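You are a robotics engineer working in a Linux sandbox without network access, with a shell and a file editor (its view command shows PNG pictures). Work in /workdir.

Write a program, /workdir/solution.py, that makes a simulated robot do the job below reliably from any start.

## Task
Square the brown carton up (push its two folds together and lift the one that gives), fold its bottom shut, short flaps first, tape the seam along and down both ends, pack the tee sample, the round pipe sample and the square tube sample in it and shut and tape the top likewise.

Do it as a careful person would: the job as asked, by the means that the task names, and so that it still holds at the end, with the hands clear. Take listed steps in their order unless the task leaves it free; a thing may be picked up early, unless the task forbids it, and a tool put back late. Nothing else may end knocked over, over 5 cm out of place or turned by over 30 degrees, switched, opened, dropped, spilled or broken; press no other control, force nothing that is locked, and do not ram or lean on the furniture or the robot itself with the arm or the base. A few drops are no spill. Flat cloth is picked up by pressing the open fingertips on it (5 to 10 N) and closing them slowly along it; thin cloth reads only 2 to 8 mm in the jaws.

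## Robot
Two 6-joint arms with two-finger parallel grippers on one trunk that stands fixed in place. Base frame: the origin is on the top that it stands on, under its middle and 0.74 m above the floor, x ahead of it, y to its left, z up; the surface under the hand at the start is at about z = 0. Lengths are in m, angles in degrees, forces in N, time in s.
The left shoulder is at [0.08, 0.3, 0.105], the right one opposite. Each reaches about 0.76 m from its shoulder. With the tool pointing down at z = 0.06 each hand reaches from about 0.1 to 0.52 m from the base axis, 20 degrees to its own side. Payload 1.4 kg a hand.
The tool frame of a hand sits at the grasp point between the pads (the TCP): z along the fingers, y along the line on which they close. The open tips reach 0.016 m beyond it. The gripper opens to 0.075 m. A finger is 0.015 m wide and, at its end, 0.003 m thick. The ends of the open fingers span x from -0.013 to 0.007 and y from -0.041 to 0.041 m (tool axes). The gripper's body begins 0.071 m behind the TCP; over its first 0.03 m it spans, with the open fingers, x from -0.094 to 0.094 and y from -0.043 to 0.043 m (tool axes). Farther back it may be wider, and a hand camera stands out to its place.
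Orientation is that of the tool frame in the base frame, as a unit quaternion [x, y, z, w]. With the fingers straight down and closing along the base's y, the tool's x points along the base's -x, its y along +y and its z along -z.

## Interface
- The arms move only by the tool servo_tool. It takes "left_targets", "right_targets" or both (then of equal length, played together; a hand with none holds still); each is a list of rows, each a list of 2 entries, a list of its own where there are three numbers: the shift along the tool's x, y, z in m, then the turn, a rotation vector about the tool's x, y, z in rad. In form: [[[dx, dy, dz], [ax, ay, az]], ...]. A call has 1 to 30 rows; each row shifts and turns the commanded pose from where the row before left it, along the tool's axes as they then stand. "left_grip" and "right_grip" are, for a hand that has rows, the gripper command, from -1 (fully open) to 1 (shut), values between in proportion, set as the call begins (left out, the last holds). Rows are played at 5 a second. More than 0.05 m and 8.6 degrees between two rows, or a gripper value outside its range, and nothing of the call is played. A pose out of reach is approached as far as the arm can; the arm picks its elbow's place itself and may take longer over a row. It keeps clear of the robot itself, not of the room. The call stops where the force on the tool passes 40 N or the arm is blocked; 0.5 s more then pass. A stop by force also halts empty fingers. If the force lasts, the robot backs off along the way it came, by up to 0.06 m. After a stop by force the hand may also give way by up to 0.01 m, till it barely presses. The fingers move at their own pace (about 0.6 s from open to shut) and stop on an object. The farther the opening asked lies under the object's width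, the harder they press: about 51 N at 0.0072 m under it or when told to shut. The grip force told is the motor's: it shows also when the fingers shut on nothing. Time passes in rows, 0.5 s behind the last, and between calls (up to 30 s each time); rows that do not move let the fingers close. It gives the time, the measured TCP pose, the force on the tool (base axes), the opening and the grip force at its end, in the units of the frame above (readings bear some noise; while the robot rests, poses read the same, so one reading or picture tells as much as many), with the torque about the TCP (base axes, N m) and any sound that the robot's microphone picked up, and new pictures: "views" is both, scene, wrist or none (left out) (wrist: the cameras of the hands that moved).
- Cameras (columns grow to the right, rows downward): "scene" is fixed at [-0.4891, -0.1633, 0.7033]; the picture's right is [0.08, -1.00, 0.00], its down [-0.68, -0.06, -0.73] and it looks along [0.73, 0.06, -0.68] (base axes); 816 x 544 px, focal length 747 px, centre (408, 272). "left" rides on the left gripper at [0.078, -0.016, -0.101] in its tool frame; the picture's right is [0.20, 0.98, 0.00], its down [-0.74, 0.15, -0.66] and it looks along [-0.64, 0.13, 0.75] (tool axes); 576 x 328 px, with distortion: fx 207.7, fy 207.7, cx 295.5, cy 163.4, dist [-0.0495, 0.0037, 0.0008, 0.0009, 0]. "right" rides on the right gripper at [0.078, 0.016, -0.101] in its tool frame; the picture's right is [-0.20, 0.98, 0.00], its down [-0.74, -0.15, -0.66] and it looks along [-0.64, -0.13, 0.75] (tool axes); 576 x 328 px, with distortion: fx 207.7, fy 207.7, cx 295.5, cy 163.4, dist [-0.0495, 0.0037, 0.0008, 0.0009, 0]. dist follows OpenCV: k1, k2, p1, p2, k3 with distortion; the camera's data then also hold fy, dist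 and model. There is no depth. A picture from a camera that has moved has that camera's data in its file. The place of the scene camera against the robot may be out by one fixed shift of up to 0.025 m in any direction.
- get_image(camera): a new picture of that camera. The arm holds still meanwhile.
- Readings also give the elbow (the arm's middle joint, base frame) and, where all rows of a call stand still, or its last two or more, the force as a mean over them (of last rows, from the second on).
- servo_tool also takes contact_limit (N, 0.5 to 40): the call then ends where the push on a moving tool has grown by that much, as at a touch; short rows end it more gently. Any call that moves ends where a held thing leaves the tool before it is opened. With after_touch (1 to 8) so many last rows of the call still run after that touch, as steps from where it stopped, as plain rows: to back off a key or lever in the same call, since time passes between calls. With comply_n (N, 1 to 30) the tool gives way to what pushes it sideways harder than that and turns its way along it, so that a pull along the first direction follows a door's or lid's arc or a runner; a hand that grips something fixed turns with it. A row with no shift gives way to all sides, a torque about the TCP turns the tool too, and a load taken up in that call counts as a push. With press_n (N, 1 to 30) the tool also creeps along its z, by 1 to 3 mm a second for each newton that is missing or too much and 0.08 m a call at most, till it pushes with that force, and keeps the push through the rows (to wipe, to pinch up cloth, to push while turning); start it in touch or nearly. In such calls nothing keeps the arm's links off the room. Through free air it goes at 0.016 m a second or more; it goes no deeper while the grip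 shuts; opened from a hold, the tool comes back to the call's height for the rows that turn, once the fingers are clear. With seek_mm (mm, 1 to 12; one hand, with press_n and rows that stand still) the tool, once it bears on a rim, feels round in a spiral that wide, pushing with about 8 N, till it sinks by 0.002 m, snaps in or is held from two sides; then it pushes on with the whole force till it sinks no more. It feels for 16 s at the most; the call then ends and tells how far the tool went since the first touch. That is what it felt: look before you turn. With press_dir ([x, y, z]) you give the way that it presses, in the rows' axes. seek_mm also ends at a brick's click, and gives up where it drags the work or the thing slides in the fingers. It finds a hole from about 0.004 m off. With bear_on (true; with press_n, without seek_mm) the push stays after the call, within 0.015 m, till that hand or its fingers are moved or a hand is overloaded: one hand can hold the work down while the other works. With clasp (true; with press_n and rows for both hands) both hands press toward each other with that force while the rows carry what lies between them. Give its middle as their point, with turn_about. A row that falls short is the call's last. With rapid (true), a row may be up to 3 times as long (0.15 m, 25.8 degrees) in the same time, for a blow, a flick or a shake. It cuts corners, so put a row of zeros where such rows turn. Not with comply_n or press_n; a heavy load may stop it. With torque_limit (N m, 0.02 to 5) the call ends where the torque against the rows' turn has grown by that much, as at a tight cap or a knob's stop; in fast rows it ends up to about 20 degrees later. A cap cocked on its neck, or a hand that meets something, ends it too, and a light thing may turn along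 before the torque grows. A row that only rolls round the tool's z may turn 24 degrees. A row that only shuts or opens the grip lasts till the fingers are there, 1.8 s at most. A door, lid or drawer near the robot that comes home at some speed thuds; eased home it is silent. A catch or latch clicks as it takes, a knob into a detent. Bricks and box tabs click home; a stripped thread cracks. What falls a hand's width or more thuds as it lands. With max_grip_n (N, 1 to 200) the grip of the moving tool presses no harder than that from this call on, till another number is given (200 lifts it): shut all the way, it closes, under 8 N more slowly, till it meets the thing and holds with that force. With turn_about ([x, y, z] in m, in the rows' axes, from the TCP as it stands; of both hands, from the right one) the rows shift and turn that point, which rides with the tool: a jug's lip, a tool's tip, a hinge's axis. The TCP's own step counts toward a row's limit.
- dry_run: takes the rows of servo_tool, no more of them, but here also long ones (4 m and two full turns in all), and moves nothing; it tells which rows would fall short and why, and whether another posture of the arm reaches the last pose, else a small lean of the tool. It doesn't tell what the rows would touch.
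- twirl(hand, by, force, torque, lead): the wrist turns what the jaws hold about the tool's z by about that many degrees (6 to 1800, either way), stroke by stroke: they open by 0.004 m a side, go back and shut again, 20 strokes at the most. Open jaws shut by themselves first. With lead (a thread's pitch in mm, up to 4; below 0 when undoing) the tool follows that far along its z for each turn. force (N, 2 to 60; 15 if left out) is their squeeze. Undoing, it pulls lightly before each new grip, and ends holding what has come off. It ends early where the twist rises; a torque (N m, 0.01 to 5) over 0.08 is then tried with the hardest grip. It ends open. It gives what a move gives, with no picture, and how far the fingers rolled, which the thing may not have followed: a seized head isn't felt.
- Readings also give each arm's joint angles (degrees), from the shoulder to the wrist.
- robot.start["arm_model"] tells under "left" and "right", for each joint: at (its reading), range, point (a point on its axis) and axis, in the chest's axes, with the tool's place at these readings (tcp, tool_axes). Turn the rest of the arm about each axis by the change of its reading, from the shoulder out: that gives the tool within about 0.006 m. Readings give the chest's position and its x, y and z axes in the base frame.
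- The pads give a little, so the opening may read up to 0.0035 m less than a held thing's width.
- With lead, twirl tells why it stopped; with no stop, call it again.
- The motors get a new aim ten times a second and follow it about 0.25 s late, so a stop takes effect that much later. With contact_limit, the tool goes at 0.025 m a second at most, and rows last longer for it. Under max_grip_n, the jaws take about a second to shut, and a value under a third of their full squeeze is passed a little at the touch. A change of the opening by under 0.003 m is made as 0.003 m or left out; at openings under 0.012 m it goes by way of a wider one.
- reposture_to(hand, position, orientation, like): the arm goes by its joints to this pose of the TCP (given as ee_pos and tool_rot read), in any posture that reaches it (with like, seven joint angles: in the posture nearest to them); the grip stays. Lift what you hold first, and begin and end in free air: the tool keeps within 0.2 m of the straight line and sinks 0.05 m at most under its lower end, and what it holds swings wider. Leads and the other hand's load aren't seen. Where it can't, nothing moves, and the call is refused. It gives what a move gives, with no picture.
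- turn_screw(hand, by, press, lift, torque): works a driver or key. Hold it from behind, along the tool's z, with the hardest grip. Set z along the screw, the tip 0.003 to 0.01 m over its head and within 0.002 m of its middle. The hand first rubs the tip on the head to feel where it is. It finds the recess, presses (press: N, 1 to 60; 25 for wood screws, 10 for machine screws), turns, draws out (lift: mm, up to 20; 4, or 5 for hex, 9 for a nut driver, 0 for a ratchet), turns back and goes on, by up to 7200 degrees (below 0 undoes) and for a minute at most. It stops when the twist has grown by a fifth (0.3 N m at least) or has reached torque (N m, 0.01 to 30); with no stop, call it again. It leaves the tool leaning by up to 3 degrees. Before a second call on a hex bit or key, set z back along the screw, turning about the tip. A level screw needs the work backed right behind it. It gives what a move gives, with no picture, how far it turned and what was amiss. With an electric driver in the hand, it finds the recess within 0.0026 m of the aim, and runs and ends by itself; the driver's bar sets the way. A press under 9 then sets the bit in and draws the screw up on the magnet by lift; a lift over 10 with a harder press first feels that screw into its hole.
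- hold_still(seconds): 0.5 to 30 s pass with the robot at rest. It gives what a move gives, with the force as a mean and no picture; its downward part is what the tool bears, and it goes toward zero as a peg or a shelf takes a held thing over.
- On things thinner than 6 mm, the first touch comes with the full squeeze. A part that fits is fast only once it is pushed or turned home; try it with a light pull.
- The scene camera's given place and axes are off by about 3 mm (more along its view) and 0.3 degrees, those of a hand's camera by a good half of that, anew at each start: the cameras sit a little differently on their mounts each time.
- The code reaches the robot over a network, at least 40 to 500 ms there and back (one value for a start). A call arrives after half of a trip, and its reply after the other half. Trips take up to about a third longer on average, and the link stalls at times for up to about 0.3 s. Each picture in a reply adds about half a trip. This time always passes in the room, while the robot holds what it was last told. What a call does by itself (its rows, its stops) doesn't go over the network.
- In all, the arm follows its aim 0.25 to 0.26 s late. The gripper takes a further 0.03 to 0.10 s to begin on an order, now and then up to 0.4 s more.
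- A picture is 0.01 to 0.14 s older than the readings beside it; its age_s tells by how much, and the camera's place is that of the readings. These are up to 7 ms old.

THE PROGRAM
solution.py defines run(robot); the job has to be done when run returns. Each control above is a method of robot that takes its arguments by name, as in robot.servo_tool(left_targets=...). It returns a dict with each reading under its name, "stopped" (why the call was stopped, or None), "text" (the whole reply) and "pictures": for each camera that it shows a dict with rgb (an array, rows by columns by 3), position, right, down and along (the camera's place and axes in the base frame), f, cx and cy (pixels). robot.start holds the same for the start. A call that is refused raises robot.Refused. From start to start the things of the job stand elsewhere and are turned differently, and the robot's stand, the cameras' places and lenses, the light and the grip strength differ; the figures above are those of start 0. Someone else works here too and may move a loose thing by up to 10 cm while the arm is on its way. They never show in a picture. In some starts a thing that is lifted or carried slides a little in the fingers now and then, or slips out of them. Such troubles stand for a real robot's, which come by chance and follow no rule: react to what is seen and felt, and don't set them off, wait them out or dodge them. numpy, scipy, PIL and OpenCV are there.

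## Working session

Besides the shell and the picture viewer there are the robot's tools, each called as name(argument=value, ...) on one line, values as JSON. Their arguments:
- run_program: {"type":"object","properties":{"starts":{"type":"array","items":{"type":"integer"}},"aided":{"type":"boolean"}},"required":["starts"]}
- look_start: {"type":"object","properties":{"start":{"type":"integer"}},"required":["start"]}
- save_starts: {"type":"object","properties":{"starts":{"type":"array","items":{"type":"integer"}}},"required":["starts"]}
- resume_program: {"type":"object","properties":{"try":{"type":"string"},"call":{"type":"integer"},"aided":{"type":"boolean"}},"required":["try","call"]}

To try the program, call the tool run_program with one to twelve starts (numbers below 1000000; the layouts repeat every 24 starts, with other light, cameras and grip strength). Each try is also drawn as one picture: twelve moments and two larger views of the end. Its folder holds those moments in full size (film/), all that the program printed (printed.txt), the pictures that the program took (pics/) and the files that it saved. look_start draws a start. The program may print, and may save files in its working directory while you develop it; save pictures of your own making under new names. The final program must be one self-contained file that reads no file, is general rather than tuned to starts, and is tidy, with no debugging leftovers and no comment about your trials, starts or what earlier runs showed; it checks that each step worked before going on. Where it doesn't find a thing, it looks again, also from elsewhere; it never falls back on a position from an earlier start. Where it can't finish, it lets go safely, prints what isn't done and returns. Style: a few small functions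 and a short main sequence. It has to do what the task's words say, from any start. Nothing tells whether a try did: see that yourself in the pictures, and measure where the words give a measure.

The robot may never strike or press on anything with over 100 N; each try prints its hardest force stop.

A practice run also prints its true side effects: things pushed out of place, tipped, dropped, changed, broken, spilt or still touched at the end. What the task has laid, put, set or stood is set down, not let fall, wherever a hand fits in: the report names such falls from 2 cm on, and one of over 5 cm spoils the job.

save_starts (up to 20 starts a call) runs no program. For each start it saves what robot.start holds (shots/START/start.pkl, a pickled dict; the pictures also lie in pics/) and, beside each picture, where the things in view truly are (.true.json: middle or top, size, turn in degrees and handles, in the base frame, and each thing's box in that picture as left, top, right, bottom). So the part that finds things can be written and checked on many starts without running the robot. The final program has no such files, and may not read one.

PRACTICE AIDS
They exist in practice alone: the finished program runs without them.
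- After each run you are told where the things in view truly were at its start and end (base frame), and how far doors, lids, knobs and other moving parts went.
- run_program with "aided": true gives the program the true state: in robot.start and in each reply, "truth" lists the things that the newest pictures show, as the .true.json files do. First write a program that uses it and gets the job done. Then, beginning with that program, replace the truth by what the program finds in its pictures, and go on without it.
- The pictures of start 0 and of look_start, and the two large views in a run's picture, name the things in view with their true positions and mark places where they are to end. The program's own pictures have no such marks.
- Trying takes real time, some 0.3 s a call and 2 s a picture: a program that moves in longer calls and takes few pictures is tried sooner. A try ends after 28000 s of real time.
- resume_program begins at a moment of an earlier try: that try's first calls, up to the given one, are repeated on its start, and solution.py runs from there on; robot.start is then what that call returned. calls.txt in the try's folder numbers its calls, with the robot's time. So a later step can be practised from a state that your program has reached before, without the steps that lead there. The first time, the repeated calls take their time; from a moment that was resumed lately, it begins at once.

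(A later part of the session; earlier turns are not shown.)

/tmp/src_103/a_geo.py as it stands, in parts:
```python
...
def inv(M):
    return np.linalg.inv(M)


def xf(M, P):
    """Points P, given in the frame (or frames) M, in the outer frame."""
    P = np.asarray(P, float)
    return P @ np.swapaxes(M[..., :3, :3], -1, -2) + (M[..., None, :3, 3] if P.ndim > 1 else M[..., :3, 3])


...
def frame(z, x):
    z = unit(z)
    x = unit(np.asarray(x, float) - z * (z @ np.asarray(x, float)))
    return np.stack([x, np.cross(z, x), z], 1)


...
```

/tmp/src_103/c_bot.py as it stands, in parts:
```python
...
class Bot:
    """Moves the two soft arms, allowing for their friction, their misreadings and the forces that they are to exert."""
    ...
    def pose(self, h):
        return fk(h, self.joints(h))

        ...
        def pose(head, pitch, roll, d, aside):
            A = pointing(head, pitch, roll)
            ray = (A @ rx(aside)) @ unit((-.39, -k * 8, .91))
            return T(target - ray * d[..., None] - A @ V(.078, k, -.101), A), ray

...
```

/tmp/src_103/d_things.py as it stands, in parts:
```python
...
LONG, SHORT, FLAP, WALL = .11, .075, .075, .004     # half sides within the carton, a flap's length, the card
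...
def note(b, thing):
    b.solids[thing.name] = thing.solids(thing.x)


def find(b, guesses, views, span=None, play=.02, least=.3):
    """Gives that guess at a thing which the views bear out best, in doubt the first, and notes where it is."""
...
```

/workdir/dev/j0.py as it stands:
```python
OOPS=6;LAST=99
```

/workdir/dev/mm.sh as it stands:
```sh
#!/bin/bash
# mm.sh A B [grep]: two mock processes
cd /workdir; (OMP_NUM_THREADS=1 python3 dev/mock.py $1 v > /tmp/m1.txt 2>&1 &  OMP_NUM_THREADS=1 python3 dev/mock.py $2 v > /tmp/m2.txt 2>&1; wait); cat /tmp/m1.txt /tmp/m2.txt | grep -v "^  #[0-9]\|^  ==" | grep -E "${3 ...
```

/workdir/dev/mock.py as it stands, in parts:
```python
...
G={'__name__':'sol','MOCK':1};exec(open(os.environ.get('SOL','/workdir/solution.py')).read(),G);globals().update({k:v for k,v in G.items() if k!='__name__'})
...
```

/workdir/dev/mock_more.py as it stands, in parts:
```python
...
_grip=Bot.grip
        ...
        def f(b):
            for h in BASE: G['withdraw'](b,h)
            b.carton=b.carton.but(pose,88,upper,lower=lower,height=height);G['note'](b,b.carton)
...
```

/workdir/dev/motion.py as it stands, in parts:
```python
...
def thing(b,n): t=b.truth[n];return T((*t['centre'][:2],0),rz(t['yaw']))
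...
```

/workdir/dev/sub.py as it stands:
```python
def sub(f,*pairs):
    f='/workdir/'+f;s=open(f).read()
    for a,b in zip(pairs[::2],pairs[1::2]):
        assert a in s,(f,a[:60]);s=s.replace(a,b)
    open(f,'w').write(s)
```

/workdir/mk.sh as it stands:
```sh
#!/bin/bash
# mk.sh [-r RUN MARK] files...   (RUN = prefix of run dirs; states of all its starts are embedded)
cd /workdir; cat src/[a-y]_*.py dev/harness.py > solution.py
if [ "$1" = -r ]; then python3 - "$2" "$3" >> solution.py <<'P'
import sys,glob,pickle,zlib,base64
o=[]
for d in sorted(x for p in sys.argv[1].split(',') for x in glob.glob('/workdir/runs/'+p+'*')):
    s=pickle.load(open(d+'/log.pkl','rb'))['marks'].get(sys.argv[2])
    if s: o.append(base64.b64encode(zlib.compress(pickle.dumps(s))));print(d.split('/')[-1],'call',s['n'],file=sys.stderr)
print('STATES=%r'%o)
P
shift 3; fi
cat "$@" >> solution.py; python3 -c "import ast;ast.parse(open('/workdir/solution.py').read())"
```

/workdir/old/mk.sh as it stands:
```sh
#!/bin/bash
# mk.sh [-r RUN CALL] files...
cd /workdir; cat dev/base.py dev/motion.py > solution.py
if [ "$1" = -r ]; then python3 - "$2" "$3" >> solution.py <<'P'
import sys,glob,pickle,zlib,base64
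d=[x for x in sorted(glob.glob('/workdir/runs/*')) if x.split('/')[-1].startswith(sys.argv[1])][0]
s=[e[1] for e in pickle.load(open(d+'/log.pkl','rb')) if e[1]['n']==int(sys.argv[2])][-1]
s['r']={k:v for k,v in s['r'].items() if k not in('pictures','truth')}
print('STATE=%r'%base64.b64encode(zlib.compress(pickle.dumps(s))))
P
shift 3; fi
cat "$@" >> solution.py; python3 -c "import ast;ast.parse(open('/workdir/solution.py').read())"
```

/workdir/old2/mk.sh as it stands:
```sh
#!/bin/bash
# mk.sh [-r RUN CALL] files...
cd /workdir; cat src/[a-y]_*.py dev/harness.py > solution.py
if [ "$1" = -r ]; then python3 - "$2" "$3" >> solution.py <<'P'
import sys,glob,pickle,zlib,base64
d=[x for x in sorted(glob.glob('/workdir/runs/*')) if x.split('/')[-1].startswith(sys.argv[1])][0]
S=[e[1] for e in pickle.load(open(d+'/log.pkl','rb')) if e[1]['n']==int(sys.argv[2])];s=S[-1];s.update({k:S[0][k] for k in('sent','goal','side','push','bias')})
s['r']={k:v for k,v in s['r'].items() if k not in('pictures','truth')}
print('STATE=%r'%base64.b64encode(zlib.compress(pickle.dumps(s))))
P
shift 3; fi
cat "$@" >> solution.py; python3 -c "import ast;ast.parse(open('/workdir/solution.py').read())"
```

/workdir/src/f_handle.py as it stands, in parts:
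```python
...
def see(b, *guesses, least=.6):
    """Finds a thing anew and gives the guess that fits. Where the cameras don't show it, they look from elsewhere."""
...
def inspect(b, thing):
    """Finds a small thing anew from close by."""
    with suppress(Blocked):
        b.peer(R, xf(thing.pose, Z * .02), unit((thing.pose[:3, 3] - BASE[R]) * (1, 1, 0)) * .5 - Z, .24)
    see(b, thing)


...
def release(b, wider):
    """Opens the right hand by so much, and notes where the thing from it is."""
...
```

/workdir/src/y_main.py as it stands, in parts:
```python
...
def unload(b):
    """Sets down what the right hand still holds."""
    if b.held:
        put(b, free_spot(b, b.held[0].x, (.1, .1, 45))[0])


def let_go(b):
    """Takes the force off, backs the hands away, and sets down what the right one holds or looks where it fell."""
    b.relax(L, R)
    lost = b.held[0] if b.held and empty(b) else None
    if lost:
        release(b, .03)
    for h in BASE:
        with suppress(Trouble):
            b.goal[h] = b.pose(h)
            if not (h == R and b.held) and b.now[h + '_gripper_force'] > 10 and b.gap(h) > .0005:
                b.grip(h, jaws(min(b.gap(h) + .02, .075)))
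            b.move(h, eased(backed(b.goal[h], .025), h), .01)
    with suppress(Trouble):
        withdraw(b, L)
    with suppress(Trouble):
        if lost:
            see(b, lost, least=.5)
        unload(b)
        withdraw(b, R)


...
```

```bash
cd /workdir; python3 - <<'E'
exec(open('dev/sub.py').read())
sub('src/y_main.py',"""def let_go(b):
""","""def retrace(b, thing, taken_at):
    \"\"\"Looks for what has slipped out of the hand: under it, or else where it was taken.\"\"\"
    below = thing.x.copy()
    for thing.x in (below.copy(), taken_at):
        with suppress(Trouble):
            return see(b, thing, least=.5)
    thing.x = below
    note(b, thing)


def let_go(b):
""","""    if lost:
        release(b, .03)
""","""    if lost:
        taken_at = lost.x
        release(b, .03)
""","""    with suppress(Trouble):
        if lost:
            see(b, lost, least=.5)
        unload(b)
""","""    if lost:
        retrace(b, lost, taken_at)
    with suppress(Trouble):
        unload(b)
""")
E
cat dev/mock.py; grep -n "^class Trouble" -A14 src/a_geo.py
```

```text
# kinematic stand-in: catches crashes, reach and self-collision before a real run.  mock.py START[,START..] [v]
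import sys,io,contextlib,os,json;os.chdir('/tmp')
G={'__name__':'sol','MOCK':1};exec(open(os.environ.get('SOL','/workdir/solution.py')).read(),G);globals().update({k:v for k,v in G.items() if k!='__name__'})
LAYOUT=pickle.load(open('/workdir/dev/layouts.pkl','rb'))
class Mock:
    class Refused(Exception): pass
    def __init__(s,k):
        s.start=pickle.load(open(f'/workdir/shots/{45 if k%24==21 else k%24}/start.pkl','rb'));s.pics=s.start['pictures']
        s.cmd={h:T(s.start[h+'_ee_pos'],Rotation.from_quat(s.start[h+'_tool_rot']).as_matrix()) for h in BASE}
        if 'STATES' in G:
            st=[pickle.loads(zlib.decompress(base64.b64decode(x))) for x in G['STATES']];st=min(st,key=lambda a:norm(a['leaflet'][2]['x'][:2]-LAYOUT[k%24]['leaflet'][:2]));s.cmd=st['sent'];s.start=dict(st['r'],pictures=s.pics)
        s.r=dict(s.start,text='',stopped=None)
    def servo_tool(s,views=None,**a):
        s.r=r=dict(s.r)
        for h in BASE:
            for d,w in a.get(h+'_targets',[]): s.cmd[h]=s.cmd[h]@T(d,rot(w))
            M=s.cmd[h];r[h+'_ee_pos']=M[:3,3];r[h+'_tool_rot']=Rotation.from_matrix(M[:3,:3]).as_quat()
            if h+'_grip' in a: r[h+'_finger_gap']=.0375*(1-a[h+'_grip'])
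        r['time']+=.5+.2*max(len(a.get(h+'_targets',[])) for h in BASE);return r
    def get_image(s,camera): return {'pictures':s.pics}
_leads=Bot.leads
def leads(s,h,path):
    q,a=_leads(s,h,path);c=s.own_room(h,q+a).min()
    if c<-.012: print(f'! guard #{s.n}',h,round(c,3))
    return q,a*0
Mock.dry_run=lambda s,**a:{'text':''}
Bot.leads=leads;Bot.look=lambda s,*c:[];Bot.view=lambda s,*c:None;Dev.view=Bot.view;Dev.snap=lambda s:dict.fromkeys(('n','seen','r','goal','fix','push'))
def touch(s,h,goal,*a,**k): s.move(h,goal);return goal
Bot.touch=touch
def find(b,ts,views,*a,**k):
    t=ts[0]
    if not hasattr(t,'share'): t.x[:3]=LAYOUT[K%24][t.name]
    t.share=1;b.solids[t.name]=t.solids(t.x);return t
G['find']=find;G['find_leaflet']=lambda b,v:find(b,[b.leaflet],v)
if os.path.exists('/workdir/dev/mock_more.py'): exec(open('/workdir/dev/mock_more.py').read())
for K in eval(sys.argv[1]+','):
    o=io.StringIO();t0=time.time()
    with contextlib.redirect_stdout(o): G['run'](Mock(K))
    print('START',K,f'{time.time()-t0:.0f}s')
    sys.stdout.flush()
    for l in o.getvalue().split('\n'):
        if l.strip() and (l[0] not in '#=' or len(sys.argv)>2): print(' ',l[:500],flush=True)
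15:class Trouble(Exception):
16-    """A step did not work."""
17-
18-
19-class Blocked(Trouble):
20-    """A hand cannot get where it should; nothing has moved."""
21-
22-
23-class Short(Trouble):
24-    """A hand fell short of a pose without meeting anything."""
25-
26-
27-# ---------------------------------------------------------------- geometry (m, degrees, 4x4 poses)
28-
29-def V(*a):
```

```bash
cd /workdir; python3 - <<'E'
exec(open('dev/sub.py').read())
sub('src/y_main.py',"""        taken_at = lost.x
        release(b, .03)
""","""        taken_at = lost.x
        with suppress(Trouble):
            release(b, .03)
""")
E
cat dev/mock_more.py; sed -n 14,52p src/y_main.py
```

```text
def chart(b,views):
    ly=LAYOUT[K%24];g=ly['tape gun'];sq=abs(g[2]-5)<1;n=V(1,0,0) if sq else V(.707,.707,0);u=V(n[1],-n[0],0);v0=.68 if sq else n[:2]@g[:2]+.535;u0=u[:2]@g[:2]
    P,r,_,_=b.balls(L,b.first);b.solids['wall']=[solid(T(),[-n],[-max(v0-.025,(P@n+r).max()+.002)])];b.bench=solid(T(),[n,-n,u],[v0,.75-v0,u0+.42]);b.bare=(CELLS@n<v0)&(CELLS@n>v0-.75)&(CELLS@u<u0+.42)
    for k,v in ly.items():
        if 'sample' in k or 'insul' in k: b.bare&=norm(CELLS[...,:2]-v[:2],axis=-1)>.045
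    b.bare&=outside(CELLS[...,None,:]+Z*.001,.005,b.obstacles(['clutter']))>0
def find_samples(b,views):
    chart(b,views)
    for k in(Tee,Pipe,Tube): t=k(*LAYOUT[K%24][k.name]);t.share=1;b.samples[t.name]=t;b.solids[t.name]=t.solids(t.x)
G.update(chart=chart,find_samples=find_samples)
_grip=Bot.grip
def grip(s,h,v,**k):
    _grip(s,h,v,**k)
    if v==1:
        import inspect;f=inspect.stack()[1].frame.f_locals
        if 'choice' in f or 'ways' in f: s.now[h+'_finger_gap']=.003
        if 'thing' in f: s.now['right_finger_gap']=f['grasp'].width
Bot.grip=grip
G['check_hold']=lambda b:None
_n=[0]
def bare(b,views):
    _n[0]+=1;return np.zeros(25)*(1 if _n[0]%5 in(3,4,0) else np.nan)
G['bare']=bare
if os.environ.get('FUZZ'):
    RNG=[np.random.default_rng(0)];ST={"n":-5}
    def fake(height,pose,upper,lower):
        def f(b):
            for h in BASE: G['withdraw'](b,h)
            b.carton=b.carton.but(pose,88,upper,lower=lower,height=height);G['note'](b,b.carton)
        return f
    def start_(b):
        RNG[0]=np.random.default_rng(K);ST.update(n=RNG[0].integers(0,7),moved=0);G['survey'](b)
    def tape_(b):
        pick(b,b.gun);rest=b.gun.home if b.carton.height==UPRIGHT else b.gun.x
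        G['approach'](b,b.carton,lambda:{R:gun_at(seam(b.carton),-.16,-.06,93)@inv(b.held[1])})
        G['put'](b,G['free_spot'](b,rest,(.02,.02,12))[0])
    def ok(b,t,x):
        P=xf(flat(*x),t.balls[:,:3])
        return clearance(b,P,t.balls[:,3],[t.name,'wall'])>0 and (b.bench[1]-P@b.bench[0].T).min()>.03
    _rake=G['rake']
    def rake(b,t):
        x0=t.x.copy();r=_rake(b,t)
        if r:
            step=(t.x-x0)/.6
            for i in range(50):
                x=x0+step*RNG[0].uniform(.7,1.1)+RNG[0].normal(size=3)*(.012,.012,30)
                if ok(b,t,x): t.x=x;break
        return r
    G['rake']=rake
    _app=G['approach']
    def app(b,t,plan,gaps=()):
        if isinstance(t,(Sample,Gun)):
            ST['n']-=1
            if ST['n']==-1:
                G['bring'](b,plan(),gaps)
                for i in range(50):
                    x=t.x+np.r_[rz(RNG[0].uniform(0,360))[:2,0]*RNG[0].uniform(.04,.1),RNG[0].uniform(-20,20)]
                    if ok(b,t,x): print('MOVED',t.name,I(t.x*MM),I(x*MM));t.x=x;G['note'](b,t);break
        return _app(b,t,plan,gaps)
    G['approach']=app
    S=G['STEPS']
    G['STEPS']=(('survey',start_),S[1],('f',fake(BOTTOM_UP,TAPING,SHUT,0*SHUT)),('tape1',tape_),('aside',lambda b:G['set_aside'](b,b.gun,turning_zone())),('f',fake(UPRIGHT,TAPING,0*SHUT,SHUT)),*S[7:10],('f',fake(UPRIGHT,TAPING,SHUT,SHUT)),('tape2',tape_),S[12])
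    _oops=Dev.oops
    def oops(s,e):
        print('STATE',{t.name[:6]:I(t.x[:3]*MM) for t in (s.gun,s.leaflet,s.carton,*s.samples.values())});_oops(s,e)
    Dev.oops=oops
    if b.held:
        put(b, free_spot(b, b.held[0].x, (.1, .1, 45))[0])


def retrace(b, thing, taken_at):
    """Looks for what has slipped out of the hand: under it, or else where it was taken."""
    below = thing.x.copy()
    for thing.x in (below.copy(), taken_at):
        with suppress(Trouble):
            return see(b, thing, least=.5)
    thing.x = below
    note(b, thing)


def let_go(b):
    """Takes the force off, backs the hands away, and sets down what the right one holds or looks where it fell."""
    b.relax(L, R)
    lost = b.held[0] if b.held and empty(b) else None
    if lost:
        taken_at = lost.x
        with suppress(Trouble):
            release(b, .03)
    for h in BASE:
        with suppress(Trouble):
            b.goal[h] = b.pose(h)
            if not (h == R and b.held) and b.now[h + '_gripper_force'] > 10 and b.gap(h) > .0005:
                b.grip(h, jaws(min(b.gap(h) + .02, .075)))
            b.move(h, eased(backed(b.goal[h], .025), h), .01)
    with suppress(Trouble):
        withdraw(b, L)
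    if lost:
        retrace(b, lost, taken_at)
    with suppress(Trouble):
        unload(b)
        withdraw(b, R)


def review(b):
    """Finds the carton anew after a trouble, whatever has become of it."""
```

```bash
cd /workdir; cat >> dev/mock_more.py <<'E'
if os.environ.get('INJ'):
    _g2=Bot.grip;INJ={'miss':0,'loss':0}
    def grip2(s,h,v):
        import inspect;f=inspect.stack()[1].frame.f_locals;_grip(s,h,v)
        if v==1:
            if 'choice' in f or 'ways' in f: s.now[h+'_finger_gap']=.003
            if 'thing' in f:
                s.now['right_finger_gap']=f['grasp'].width
                if f['upright'] and isinstance(f['thing'],Tee) and not INJ['miss']: INJ['miss']=1;s.now['right_finger_gap']=0.;print('INJ miss')
    Bot.grip=grip2
    _a2=G['approach']
    def a2(b,t,plan,gaps=()):
        r=_a2(b,t,plan,gaps)
        if b.held and isinstance(b.held[0],Pipe) and t is b.carton and not INJ['loss']: INJ['loss']=1;b.now['right_finger_gap']=0.;print('INJ loss')
        return r
    G['approach']=a2
    def f2(b,ts,views,*a,**k):
        t=ts[0]
        if isinstance(t,Sample) and hasattr(t,'share') and (abs(xf(inv(b.carton.pose),t.pose[:3,3])[:2])<(LONG,SHORT)).all() and b.carton.height: print('INJ unseen');return None
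        return find(b,ts,views,*a,**k)
    G['find']=f2
    _pi=G['put_in']
    def pi(b,t): _pi(b,t);print('INJ packed',t.name)
    G['put_in']=pi
E
./mk.sh dev/j0.py; INJ=1 FUZZ=1 timeout 400 dev/mm.sh 218 5 "START|TROUBLE|ENOUGH|Not done|Error|File|packed|INJ"; tail -3 /tmp/m1.txt | cut -c1-200
```

```text
START 218 63s: INJ miss; TROUBLE #108 the tee was missed ['<lambda>:2473', 'pack:2465', 'pi:89', 'put_in:2444', 'fetch:2430']; INJ packed tee; INJ loss; TROUBLE #144 the pipe has slipped out ['<lambda>:2474', 'pack:2465', 'pi:89', 'put_in:2446']; INJ unseen; INJ unseen; INJ unseen; INJ unseen; INJ unseen; INJ unseen; INJ unseen; INJ unseen; INJ unseen; INJ unseen; INJ unseen; INJ unseen; INJ packed pipe; INJ packed tube; The carton is packed and taped.;
START 5 42s: INJ miss; TROUBLE #64 the tee was missed ['<lambda>:2473', 'pack:2465', 'pi:89', 'put_in:2444', 'fetch:2430']; INJ packed tee; INJ loss; TROUBLE #111 the pipe has slipped out ['<lambda>:2474', 'pack:2465', 'pi:89', 'put_in:2446']; INJ unseen; INJ unseen; INJ unseen; INJ unseen; INJ unseen; INJ unseen; INJ unseen; INJ unseen; INJ unseen; INJ unseen; INJ unseen; INJ unseen; INJ packed pipe; INJ packed tube; The carton is packed and taped.;
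  == s11 @255 t504 
  The carton is packed and taped.
  == end @255 t504 
```

```bash
cd /workdir; python3 dev/final.py; rm -rf /tmp/src_104; cp -r src /tmp/src_104; cp solution.py /tmp/final_104.py; diff /tmp/final_103.py solution.py; head -14 solution.py; tail -32 solution.py; grep -n "open(\|pickle\|truth\|print(" solution.py
```

```text
undefined set()
unused anywhere set()
attributes never read set()
unused in grasps {'upright'}
2518 lines
1383a1384,1392
> def empty(b):
>     return b.gap(R) < .002
> 
> 
> def still_held(b):
>     if empty(b):
>         raise Trouble(f'the {b.held[0].name} has slipped out')
> 
> 
1406c1415
<     if abs(b.gap(R) + .001 - grasp.width) > .004:
---
>     if empty(b) or abs(b.gap(R) + .001 - grasp.width) > .004:
1415a1425
>     still_held(b)
1419a1430
>     still_held(b)
2399a2411
>     still_held(b)
2435a2448,2457
> def retrace(b, thing, taken_at):
>     """Looks for what has slipped out of the hand: under it, or else where it was taken."""
>     below = thing.x.copy()
>     for thing.x in (below.copy(), taken_at):
>         with suppress(Trouble):
>             return see(b, thing, least=.5)
>     thing.x = below
>     note(b, thing)
> 
> 
2439c2461
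<     lost = b.held[0] if b.held and b.gap(R) < .002 else None
---
>     lost = b.held[0] if b.held and empty(b) else None
2441c2463,2465
<         release(b, .03)
---
>         taken_at = lost.x
>         with suppress(Trouble):
>             release(b, .03)
2449a2474,2475
>     if lost:
>         retrace(b, lost, taken_at)
2451,2452d2476
<         if lost:
<             see(b, lost, least=.5)
"""Square a flat carton up, shut and tape its bottom, pack three samples, shut and tape its top."""
from contextlib import suppress
from copy import copy
from itertools import combinations, product

import cv2
import numpy as np
from scipy.linalg import block_diag
from scipy.spatial import ConvexHull
from scipy.spatial.transform import Rotation

rad, deg, norm = np.radians, np.degrees, np.linalg.norm


    elif c.height != UPRIGHT and c.x[4:].min() > 80:
        guesses = turned(c.but(FOLDING))
    b.carton, views = see(b, c, *guesses), b.look()
    for i in range(4) if b.carton.height else ():
        guesses = [b.carton.folded(i, a) for a in (3, 55) if a < b.carton.x[4 + i] - 25]
        b.carton = (guesses and find(b, [b.carton] + guesses, views, (.01, .01, 3)) or b.carton).but()
    if b.carton.x[4 + FAR] < 38:                         # the short flaps may not be far enough in
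        b.carton.x[4:] = np.minimum(b.carton.x[4:], 75)


def attempt(b, step):
    """Does a step, up to four times over; gives the last trouble if it never worked."""
    for again in range(4):
        try:
            if again and step is not survey:
                unload(b)
                review(b)
            return step(b)
        except (Trouble, ValueError) as why:
            trouble = why
            let_go(b)
    return trouble


def run(robot):
    b = Job(robot)
    for i, (name, step) in enumerate(STEPS):
        trouble = attempt(b, step)
        if trouble:
            print(f'Not done: {", ".join(name for name, _ in STEPS[i:])} ({trouble}).')
            return
    print('The carton is packed and taped.')
2515:            print(f'Not done: {", ".join(name for name, _ in STEPS[i:])} ({trouble}).')
2517:    print('The carton is packed and taped.')
```

run_program(starts=[218,241,246,248,250,251,253,254,255,257,258,259])

```text
start 218: the program ran to its end; ended at 1999 s after 1357 calls; force stops 0; side effects: none; picture: runs/104_start218/film.png
truly, at the start (base frame, m): brown carton middle [0.127, -0.162, 0.002], turned -49.0 degrees; tee sample middle [0.682, -0.295, 0.018], turned 40.0 degrees; brown carton inside top [0.093, -0.192, 0.079], turned -49.0 degrees; round pipe sample middle [0.562, -0.283, 0.019], turned -63.0 degrees; square tube sample middle [0.789, -0.232, 0.015], turned 58.0 degrees; red tape gun middle [0.436, -0.445, 0.029], turned 50.0 degrees; brown carton back top flap middle [0.292, -0.217, 0.011], turned to 0.0 degrees (shut 90.0, open 0.0); leaflet middle [0.356, 0.05, 0.133], turned -33.0 degrees; brown carton back wall middle [0.225, -0.276, 0.011], turned to 178.0 degrees (shut 90.0, open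 0.0); brown carton back bottom flap middle [0.158, -0.334, 0.011], turned to 0.0 degrees (shut 90.0, open 0.0); brown carton front top flap middle [0.194, -0.104, 0.002], turned to 0.0 degrees (shut 90.0, open 0.0); brown carton left top flap middle [0.168, -0.08, 0.008], turned to 0.0 degrees (shut 90.0, open 0.0); brown carton left wall middle [0.104, -0.136, 0.008], turned to 2.0 degrees (shut 90.0, open 0.0); brown carton front bottom flap middle [0.06, -0.221, 0.002], turned to 0.0 degrees (shut 90.0, open 0.0); brown carton left bottom flap middle [0.04, -0.192, 0.008], turned to 0.0 degrees (shut 90.0, open 0.0); insulating tape middle [0.732, -0.513, 0.01], turned -51.0 degrees
truly, at the end (base frame, m): brown carton middle [0.382, -0.161, 0.052], turned -53.0 degrees; brown carton back top flap middle [0.293, -0.236, 0.103], turned to 90.2 degrees (shut 90.0, open 0.0); leaflet middle [0.345, 0.036, 0.133], turned -26.0 degrees; brown carton back wall middle [0.263, -0.259, 0.052], turned to 92.5 degrees (shut 90.0, open 0.0); brown carton left top flap middle [0.279, -0.15, 0.096], turned to 94.4 degrees (shut 90.0, open 0.0); brown carton left wall middle [0.255, -0.121, 0.052], turned to 87.5 degrees (shut 90.0, open 0.0); red tape gun middle [0.431, -0.447, 0.029], turned 48.0 degrees; brown carton front top flap middle [0.351, -0.184, 0.103], turned to 90.4 degrees (shut 90.0, open 0.0)
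truly, parts that move: brown carton back top flap turns from 90 (shut) to 0 (open) degrees: 0 at the start, -0.7 to 90.5 on the way, 90.2 at the end; brown carton back wall turns from 90 (shut) to 0 (open) degrees: 178 at the start, 45 to 178 on the way, 92.5 at the end; brown carton back bottom flap turns from 90 (shut) to 0 (open) degrees: 0 at the start, -1.4 to 90.5 on the way, 90 at the end; brown carton front top flap turns from 90 (shut) to 0 (open) degrees: 0 at the start, -1.7 to 90.5 on the way, 90.4 at the end; brown carton left top flap turns from 90 (shut) to 0 (open) degrees: 0 at the start, 0 to 154.7 on the way, 94.4 at the end; brown carton left wall turns from 90 (shut) to 0 (open) degrees: 2 at the start, 2 to 135 on the way, 87.5 at the end; brown carton front bottom flap turns from 90 (shut) to 0 (open) degrees: 0 at the start, 0 to 90.5 on the way, 90 at the end; brown carton left bottom flap turns from 90 (shut) to 0 (open) degrees: 0 at the start, 0 to 155 on the way, 89.7 at the end
The carton is packed and taped.

start 241: the program ran to its end; ended at 1981 s after 1413 calls; force stops 0; side effects: none; picture: runs/104_start241/film.png
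truly, at the start (base frame, m): brown carton middle [0.096, -0.172, 0.002], turned -45.0 degrees; tee sample middle [0.486, -0.305, 0.018], turned 126.0 degrees; brown carton inside top [0.064, -0.203, 0.079], turned -45.0 degrees; round pipe sample middle [0.355, -0.142, 0.019], turned 141.0 degrees; square tube sample middle [0.765, -0.46, 0.015], turned -106.0 degrees; brown carton right bottom flap middle [0.165, -0.363, 0.004], turned to -0.0 degrees (shut 90.0, open 0.0); brown carton back bottom flap middle [0.137, -0.341, 0.011], turned to 0.0 degrees (shut 90.0, open 0.0); red tape gun middle [0.471, -0.551, 0.029], turned 50.0 degrees; brown carton right wall middle [0.225, -0.304, 0.004], turned to 2.0 degrees (shut 90.0, open 0.0); leaflet middle [0.499, -0.042, 0.133], turned -54.0 degrees; brown carton back wall middle [0.201, -0.278, 0.011], turned to 178.0 degrees (shut 90.0, open 0.0); brown carton left top flap middle [0.132, -0.087, 0.008], turned to 0.0 degrees (shut 90.0, open 0.0); brown carton front top flap middle [0.159, -0.109, 0.002], turned to 0.0 degrees (shut 90.0, open 0.0); brown carton right top flap middle [0.286, -0.244, 0.004], turned to -0.0 degrees (shut 90.0, open 0.0); brown carton back top flap middle [0.264, -0.216, 0.011], turned to 0.0 degrees (shut 90.0, open 0.0); brown carton front bottom flap middle [0.032, -0.234, 0.002], turned to 0.0 degrees (shut 90.0, open 0.0)
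truly, at the end (base frame, m): brown carton middle [0.381, -0.16, 0.052], turned -53.0 degrees; brown carton back top flap middle [0.293, -0.235, 0.103], turned to 90.2 degrees (shut 90.0, open 0.0); brown carton back wall middle [0.263, -0.259, 0.052], turned to 92.5 degrees (shut 90.0, open 0.0); brown carton left top flap middle [0.278, -0.15, 0.095], turned to 95.5 degrees (shut 90.0, open 0.0); brown carton front top flap middle [0.351, -0.183, 0.103], turned to 90.4 degrees (shut 90.0, open 0.0); brown carton left wall middle [0.254, -0.121, 0.052], turned to 87.5 degrees (shut 90.0, open 0.0); red tape gun middle [0.474, -0.544, 0.029], turned 47.0 degrees
truly, parts that move: brown carton right bottom flap turns from 90 (shut) to 0 (open) degrees: -0 at the start, -0 to 157.4 on the way, 89.7 at the end; brown carton back bottom flap turns from 90 (shut) to 0 (open) degrees: 0 at the start, -1.7 to 90.7 on the way, 90 at the end; brown carton right wall turns from 90 (shut) to 0 (open) degrees: 2 at the start, 2 to 135 on the way, 87.5 at the end; brown carton back wall turns from 90 (shut) to 0 (open) degrees: 178 at the start, 45 to 178 on the way, 92.5 at the end; brown carton left top flap turns from 90 (shut) to 0 (open) degrees: 0 at the start, 0 to 154 on the way, 95.5 at the end; brown carton front top flap turns from 90 (shut) to 0 (open) degrees: 0 at the start, -2.6 to 90.5 on the way, 90.4 at the end; brown carton right top flap turns from 90 (shut) to 0 (open) degrees: -0 at the start, -0 to 159.2 on the way, 96.6 at the end; brown carton back top flap turns from 90 (shut) to 0 (open) degrees: 0 at the start, -1.7 to 90.5 on the way, 90.2 at the end
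The carton is packed and taped.

start 246: the program ran to its end; ended at 2097 s after 1322 calls; force stops 0; side effects: none; picture: runs/104_start246/film.png
truly, at the start (base frame, m): brown carton middle [0.122, -0.18, 0.002], turned -42.0 degrees; tee sample middle [0.618, -0.309, 0.018], turned 47.0 degrees; brown carton inside top [0.092, -0.213, 0.079], turned -42.0 degrees; round pipe sample middle [0.369, -0.138, 0.019], turned 59.0 degrees; square tube sample middle [0.687, -0.201, 0.015], turned 175.0 degrees; red tape gun middle [0.401, -0.41, 0.029], turned 50.0 degrees; brown carton back top flap middle [0.293, -0.215, 0.011], turned to 0.0 degrees (shut 90.0, open 0.0); brown carton back wall middle [0.233, -0.28, 0.011], turned to 178.0 degrees (shut 90.0, open 0.0); brown carton back bottom flap middle [0.173, -0.346, 0.011], turned to 0.0 degrees (shut 90.0, open 0.0); leaflet middle [0.396, 0.066, 0.133], turned -40.0 degrees; brown carton front top flap middle [0.182, -0.114, 0.002], turned to 0.0 degrees (shut 90.0, open 0.0); brown carton left top flap middle [0.153, -0.093, 0.008], turned to 0.0 degrees (shut 90.0, open 0.0); brown carton left wall middle [0.096, -0.156, 0.008], turned to 2.0 degrees (shut 90.0, open 0.0); brown carton front bottom flap middle [0.062, -0.245, 0.002], turned to 0.0 degrees (shut 90.0, open 0.0); insulating tape middle [0.697, -0.477, 0.01], turned -51.0 degrees; brown carton left bottom flap middle [0.039, -0.219, 0.008], turned to 0.0 degrees (shut 90.0, open 0.0)
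truly, at the end (base frame, m): brown carton middle [0.378, -0.16, 0.052], turned -55.0 degrees; brown carton back top flap middle [0.287, -0.23, 0.103], turned to 90.3 degrees (shut 90.0, open 0.0); brown carton right top flap middle [0.357, -0.268, 0.094], turned to 97.1 degrees (shut 90.0, open 0.0); brown carton back wall middle [0.255, -0.252, 0.052], turned to 92.5 degrees (shut 90.0, open 0.0); brown carton left top flap middle [0.276, -0.144, 0.098], turned to 91.3 degrees (shut 90.0, open 0.0); brown carton right wall middle [0.38, -0.298, 0.052], turned to 87.5 degrees (shut 90.0, open 0.0); brown carton left wall middle [0.253, -0.114, 0.052], turned to 87.5 degrees (shut 90.0, open 0.0); red tape gun middle [0.401, -0.413, 0.029], turned 48.0 degrees; leaflet middle [0.396, 0.067, 0.133], turned -40.0 degrees; brown carton front top flap middle [0.347, -0.181, 0.103], turned to 90.3 degrees (shut 90.0, open 0.0)
truly, parts that move: brown carton back top flap turns from 90 (shut) to 0 (open) degrees: 0 at the start, -1.8 to 90.5 on the way, 90.3 at the end; brown carton back wall turns from 90 (shut) to 0 (open) degrees: 178 at the start, 45 to 178 on the way, 92.5 at the end; brown carton back bottom flap turns from 90 (shut) to 0 (open) degrees: 0 at the start, -1.5 to 90.6 on the way, 90 at the end; brown carton front top flap turns from 90 (shut) to 0 (open) degrees: 0 at the start, -2 to 90.4 on the way, 90.3 at the end; brown carton left top flap turns from 90 (shut) to 0 (open) degrees: 0 at the start, 0 to 149.5 on the way, 91.3 at the end; brown carton left wall turns from 90 (shut) to 0 (open) degrees: 2 at the start, 2 to 135 on the way, 87.5 at the end; brown carton front bottom flap turns from 90 (shut) to 0 (open) degrees: 0 at the start,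 -0.7 to 90.5 on the way, 90 at the end; brown carton left bottom flap turns from 90 (shut) to 0 (open) degrees: 0 at the start, 0 to 155.3 on the way, 89.7 at the end
The carton is packed and taped.

start 248: the program ran to its end; ended at 2123 s after 1386 calls; force stops 0; side effects: none; picture: runs/104_start248/film.png
truly, at the start (base frame, m): brown carton middle [0.103, -0.145, 0.002], turned -45.0 degrees; tee sample middle [0.752, -0.203, 0.018], turned -171.0 degrees; brown carton inside top [0.071, -0.176, 0.079], turned -45.0 degrees; round pipe sample middle [0.579, -0.183, 0.019], turned 93.0 degrees; square tube sample middle [0.622, -0.396, 0.015], turned -114.0 degrees; red tape gun middle [0.401, -0.41, 0.029], turned 50.0 degrees; brown carton back top flap middle [0.271, -0.188, 0.011], turned to 0.0 degrees (shut 90.0, open 0.0); brown carton back wall middle [0.209, -0.251, 0.011], turned to 178.0 degrees (shut 90.0, open 0.0); brown carton back bottom flap middle [0.146, -0.314, 0.011], turned to 0.0 degrees (shut 90.0, open 0.0); leaflet middle [0.404, 0.041, 0.133], turned -45.0 degrees; brown carton front top flap middle [0.165, -0.082, 0.002], turned to 0.0 degrees (shut 90.0, open 0.0); brown carton left top flap middle [0.138, -0.06, 0.008], turned to 0.0 degrees (shut 90.0, open 0.0); insulating tape middle [0.697, -0.477, 0.01], turned -51.0 degrees; brown carton left wall middle [0.078, -0.12, 0.008], turned to 2.0 degrees (shut 90.0, open 0.0); brown carton front bottom flap middle [0.04, -0.208, 0.002], turned to 0.0 degrees (shut 90.0, open 0.0); brown carton left bottom flap middle [0.018, -0.18, 0.008], turned to 0.0 degrees (shut 90.0, open 0.0)
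truly, at the end (base frame, m): brown carton middle [0.38, -0.159, 0.052], turned -55.0 degrees; brown carton back top flap middle [0.289, -0.231, 0.103], turned to 90.2 degrees (shut 90.0, open 0.0); brown carton left top flap middle [0.278, -0.145, 0.098], turned to 91.4 degrees (shut 90.0, open 0.0); brown carton left wall middle [0.255, -0.114, 0.052], turned to 87.5 degrees (shut 90.0, open 0.0); brown carton back wall middle [0.258, -0.253, 0.052], turned to 92.5 degrees (shut 90.0, open 0.0); leaflet middle [0.404, 0.041, 0.133], turned -45.0 degrees; red tape gun middle [0.408, -0.41, 0.029], turned 48.0 degrees; brown carton front top flap middle [0.349, -0.181, 0.103], turned to 90.3 degrees (shut 90.0, open 0.0)
truly, parts that move: brown carton back top flap turns from 90 (shut) to 0 (open) degrees: 0 at the start, -1.2 to 90.5 on the way, 90.2 at the end; brown carton back wall turns from 90 (shut) to 0 (open) degrees: 178 at the start, 45 to 178 on the way, 92.5 at the end; brown carton back bottom flap turns from 90 (shut) to 0 (open) degrees: 0 at the start, -0.5 to 90.5 on the way, 90 at the end; brown carton front top flap turns from 90 (shut) to 0 (open) degrees: 0 at the start, -0.6 to 90.4 on the way, 90.3 at the end; brown carton left top flap turns from 90 (shut) to 0 (open) degrees: 0 at the start, 0 to 149.8 on the way, 91.4 at the end; brown carton left wall turns from 90 (shut) to 0 (open) degrees: 2 at the start, 2 to 135 on the way, 87.5 at the end; brown carton front bottom flap turns from 90 (shut) to 0 (open) degrees: 0 at the start, 0 to 90.6 on the way, 90 at the end; brown carton left bottom flap turns from 90 (shut) to 0 (open) degrees: 0 at the start, 0 to 153.6 on the way, 89.7 at the end
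The carton is packed and taped.

start 250: the program ran to its end; ended at 2328 s after 1351 calls; force stops 0; side effects: none; picture: runs/104_start250/film.png
truly, at the start (base frame, m): brown carton middle [0.205, -0.009, 0.002], turned -107.0 degrees; tee sample middle [0.463, -0.565, 0.018], turned 131.0 degrees; brown carton inside top [0.162, 0.004, 0.079], turned -107.0 degrees; round pipe sample middle [0.307, -0.202, 0.019], turned -15.0 degrees; square tube sample middle [0.308, -0.67, 0.015], turned -78.0 degrees; red tape gun middle [0.144, -0.523, 0.029], turned 5.0 degrees; insulating tape middle [0.305, -0.78, 0.01], turned -96.0 degrees; brown carton left top flap middle [0.296, 0.0, 0.008], turned to 0.0 degrees (shut 90.0, open 0.0); brown carton left wall middle [0.215, 0.025, 0.008], turned to 2.0 degrees (shut 90.0, open 0.0); brown carton right top flap middle [0.233, -0.211, 0.004], turned to -0.0 degrees (shut 90.0, open 0.0); brown carton front top flap middle [0.29, -0.035, 0.002], turned to 0.0 degrees (shut 90.0, open 0.0); brown carton right wall middle [0.151, -0.186, 0.004], turned to 2.0 degrees (shut 90.0, open 0.0); brown carton left bottom flap middle [0.134, 0.049, 0.008], turned to 0.0 degrees (shut 90.0, open 0.0); brown carton back top flap middle [0.246, -0.178, 0.011], turned to 0.0 degrees (shut 90.0, open 0.0); brown carton back wall middle [0.161, -0.153, 0.011], turned to 178.0 degrees (shut 90.0, open 0.0); brown carton front bottom flap middle [0.12, 0.017, 0.002], turned to 0.0 degrees (shut 90.0, open 0.0)
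truly, at the end (base frame, m): brown carton middle [0.346, -0.13, 0.052], turned -80.0 degrees; brown carton left top flap middle [0.26, -0.073, 0.097], turned to 93.6 degrees (shut 90.0, open 0.0); red tape gun middle [0.136, -0.529, 0.029], turned 0.0 degrees; brown carton left wall middle [0.252, -0.036, 0.052], turned to 87.7 degrees (shut 90.0, open 0.0); brown carton back top flap middle [0.234, -0.155, 0.103], turned to 90.2 degrees (shut 90.0, open 0.0); brown carton front top flap middle [0.309, -0.137, 0.103], turned to 90.4 degrees (shut 90.0, open 0.0); brown carton back wall middle [0.196, -0.162, 0.052], turned to 92.3 degrees (shut 90.0, open 0.0); leaflet middle [0.471, -0.238, 0.133], turned -94.0 degrees
truly, parts that move: brown carton left top flap turns from 90 (shut) to 0 (open) degrees: 0 at the start, 0 to 154.4 on the way, 93.6 at the end; brown carton left wall turns from 90 (shut) to 0 (open) degrees: 2 at the start, 2 to 135 on the way, 87.7 at the end; brown carton right top flap turns from 90 (shut) to 0 (open) degrees: -0 at the start, -0 to 157.9 on the way, 95.8 at the end; brown carton front top flap turns from 90 (shut) to 0 (open) degrees: 0 at the start, -0.9 to 90.5 on the way, 90.4 at the end; brown carton right wall turns from 90 (shut) to 0 (open) degrees: 2 at the start, 2 to 135 on the way, 87.7 at the end; brown carton left bottom flap turns from 90 (shut) to 0 (open) degrees: 0 at the start, 0 to 153.7 on the way, 89.7 at the end; brown carton back top flap turns from 90 (shut) to 0 (open) degrees: 0 at the start, -1.7 to 90.5 on the way, 90.2 at the end; brown carton back wall turns from 90 (shut) to 0 (open) degrees: 178 at the start, 45 to 178 on the way, 92.3 at the end
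The carton is packed and taped.

start 251: the program ran to its end; ended at 1873 s after 1331 calls; force stops 0; side effects: none; picture: runs/104_start251/film.png
truly, at the start (base frame, m): tee sample middle [0.324, -0.66, 0.018], turned 19.0 degrees; brown carton inside top [0.128, -0.005, 0.079], turned -120.0 degrees; round pipe sample middle [0.287, -0.393, 0.019], turned 117.0 degrees; square tube sample middle [0.521, -0.652, 0.015], turned 120.0 degrees; red tape gun middle [0.144, -0.523, 0.029], turned 5.0 degrees; insulating tape middle [0.305, -0.78, 0.01], turned -96.0 degrees; brown carton right top flap middle [0.148, -0.23, 0.004], turned to -0.0 degrees (shut 90.0, open 0.0); brown carton back top flap middle [0.169, -0.202, 0.011], turned to 0.0 degrees (shut 90.0, open 0.0); brown carton left wall middle [0.184, 0.003, 0.008], turned to 2.0 degrees (shut 90.0, open 0.0); brown carton left top flap middle [0.258, -0.039, 0.008], turned to 0.0 degrees (shut 90.0, open 0.0); brown carton left bottom flap middle [0.111, 0.045, 0.008], turned to 0.0 degrees (shut 90.0, open 0.0); brown carton front top flap middle [0.244, -0.072, 0.002], turned to 0.0 degrees (shut 90.0, open 0.0); brown carton back wall middle [0.092, -0.157, 0.011], turned to 178.0 degrees (shut 90.0, open 0.0); brown carton front bottom flap middle [0.09, 0.017, 0.002], turned to 0.0 degrees (shut 90.0, open 0.0); leaflet middle [0.479, -0.259, 0.133], turned -97.0 degrees
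truly, at the end (base frame, m): brown carton middle [0.383, -0.169, 0.052], turned -52.0 degrees; square tube sample middle [0.335, -0.218, 0.022], turned -53.0 degrees; brown carton back top flap middle [0.29, -0.25, 0.126], turned to 53.2 degrees (shut 90.0, open 0.0); brown carton right top flap middle [0.369, -0.278, 0.098], turned to 91.2 degrees (shut 90.0, open 0.0); brown carton back wall middle [0.266, -0.268, 0.052], turned to 92.5 degrees (shut 90.0, open 0.0); brown carton left top flap middle [0.28, -0.16, 0.097], turned to 93.4 degrees (shut 90.0, open 0.0); brown carton left wall middle [0.256, -0.131, 0.052], turned to 87.5 degrees (shut 90.0, open 0.0); brown carton right wall middle [0.393, -0.307, 0.052], turned to 87.5 degrees (shut 90.0, open 0.0); brown carton front top flap middle [0.359, -0.188, 0.126], turned to 53.3 degrees (shut 90.0, open 0.0); leaflet middle [0.435, 0.043, 0.133], turned -57.0 degrees; brown carton right bottom flap middle [0.369, -0.278, 0.005], turned to 89.7 degrees (shut 90.0, open 0.0); red tape gun middle [0.489, -0.45, 0.029], turned 86.0 degrees
truly, parts that move: brown carton right top flap turns from 90 (shut) to 0 (open) degrees: -0 at the start, -0 to 150.4 on the way, 91.2 at the end; brown carton back top flap turns from 90 (shut) to 0 (open) degrees: 0 at the start, -0.6 to 90.3 on the way, 53.2 at the end; brown carton left wall turns from 90 (shut) to 0 (open) degrees: 2 at the start, 2 to 135 on the way, 87.5 at the end; brown carton left top flap turns from 90 (shut) to 0 (open) degrees: 0 at the start, 0 to 154.1 on the way, 93.4 at the end; brown carton left bottom flap turns from 90 (shut) to 0 (open) degrees: 0 at the start, 0 to 154.2 on the way, 89.7 at the end; brown carton front top flap turns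 from 90 (shut) to 0 (open) degrees: 0 at the start, -1.8 to 90.4 on the way, 53.3 at the end; brown carton back wall turns from 90 (shut) to 0 (open) degrees: 178 at the start, 45 to 178 on the way, 92.5 at the end; brown carton front bottom flap turns from 90 (shut) to 0 (open) degrees: 0 at the start, 0 to 90.5 on the way, 90 at the end
Not done: taping its top, putting things back (the right hand cannot reach there).

start 253: the program ran to its end; ended at 2172 s after 1488 calls; force stops 0; side effects: none; picture: runs/104_start253/film.png
truly, at the start (base frame, m): tee sample middle [0.566, -0.312, 0.018], turned -29.0 degrees; brown carton inside top [0.121, -0.185, 0.079], turned -34.0 degrees; round pipe sample middle [0.582, -0.552, 0.019], turned -111.0 degrees; square tube sample middle [0.754, -0.436, 0.015], turned 39.0 degrees; leaflet middle [0.392, 0.036, 0.133], turned -32.0 degrees; red tape gun middle [0.401, -0.48, 0.029], turned 50.0 degrees; brown carton right bottom flap middle [0.253, -0.321, 0.004], turned to -0.0 degrees (shut 90.0, open 0.0); brown carton back bottom flap middle [0.221, -0.305, 0.011], turned to 0.0 degrees (shut 90.0, open 0.0); brown carton left top flap middle [0.164, -0.058, 0.008], turned to 0.0 degrees (shut 90.0, open 0.0); brown carton front top flap middle [0.196, -0.074, 0.002], turned to 0.0 degrees (shut 90.0, open 0.0); brown carton back top flap middle [0.32, -0.157, 0.011], turned to 0.0 degrees (shut 90.0, open 0.0); brown carton back wall middle [0.271, -0.231, 0.011], turned to 178.0 degrees (shut 90.0, open 0.0); brown carton left wall middle [0.117, -0.128, 0.008], turned to 2.0 degrees (shut 90.0, open 0.0); brown carton front bottom flap middle [0.097, -0.222, 0.002], turned to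 0.0 degrees (shut 90.0, open 0.0)
truly, at the end (base frame, m): brown carton middle [0.379, -0.159, 0.052], turned -53.0 degrees; brown carton back top flap middle [0.29, -0.233, 0.103], turned to 90.2 degrees (shut 90.0, open 0.0); brown carton right top flap middle [0.362, -0.268, 0.095], turned to 96.5 degrees (shut 90.0, open 0.0); brown carton back wall middle [0.259, -0.256, 0.052], turned to 92.4 degrees (shut 90.0, open 0.0); red tape gun middle [0.399, -0.478, 0.029], turned 48.0 degrees; brown carton left top flap middle [0.276, -0.147, 0.096], turned to 94.9 degrees (shut 90.0, open 0.0); brown carton right wall middle [0.386, -0.297, 0.052], turned to 87.6 degrees (shut 90.0, open 0.0); brown carton left wall middle [0.252, -0.118, 0.052], turned to 87.6 degrees (shut 90.0, open 0.0); leaflet middle [0.392, 0.036, 0.133], turned -32.0 degrees; brown carton front top flap middle [0.348, -0.182, 0.103], turned to 90.4 degrees (shut 90.0, open 0.0)
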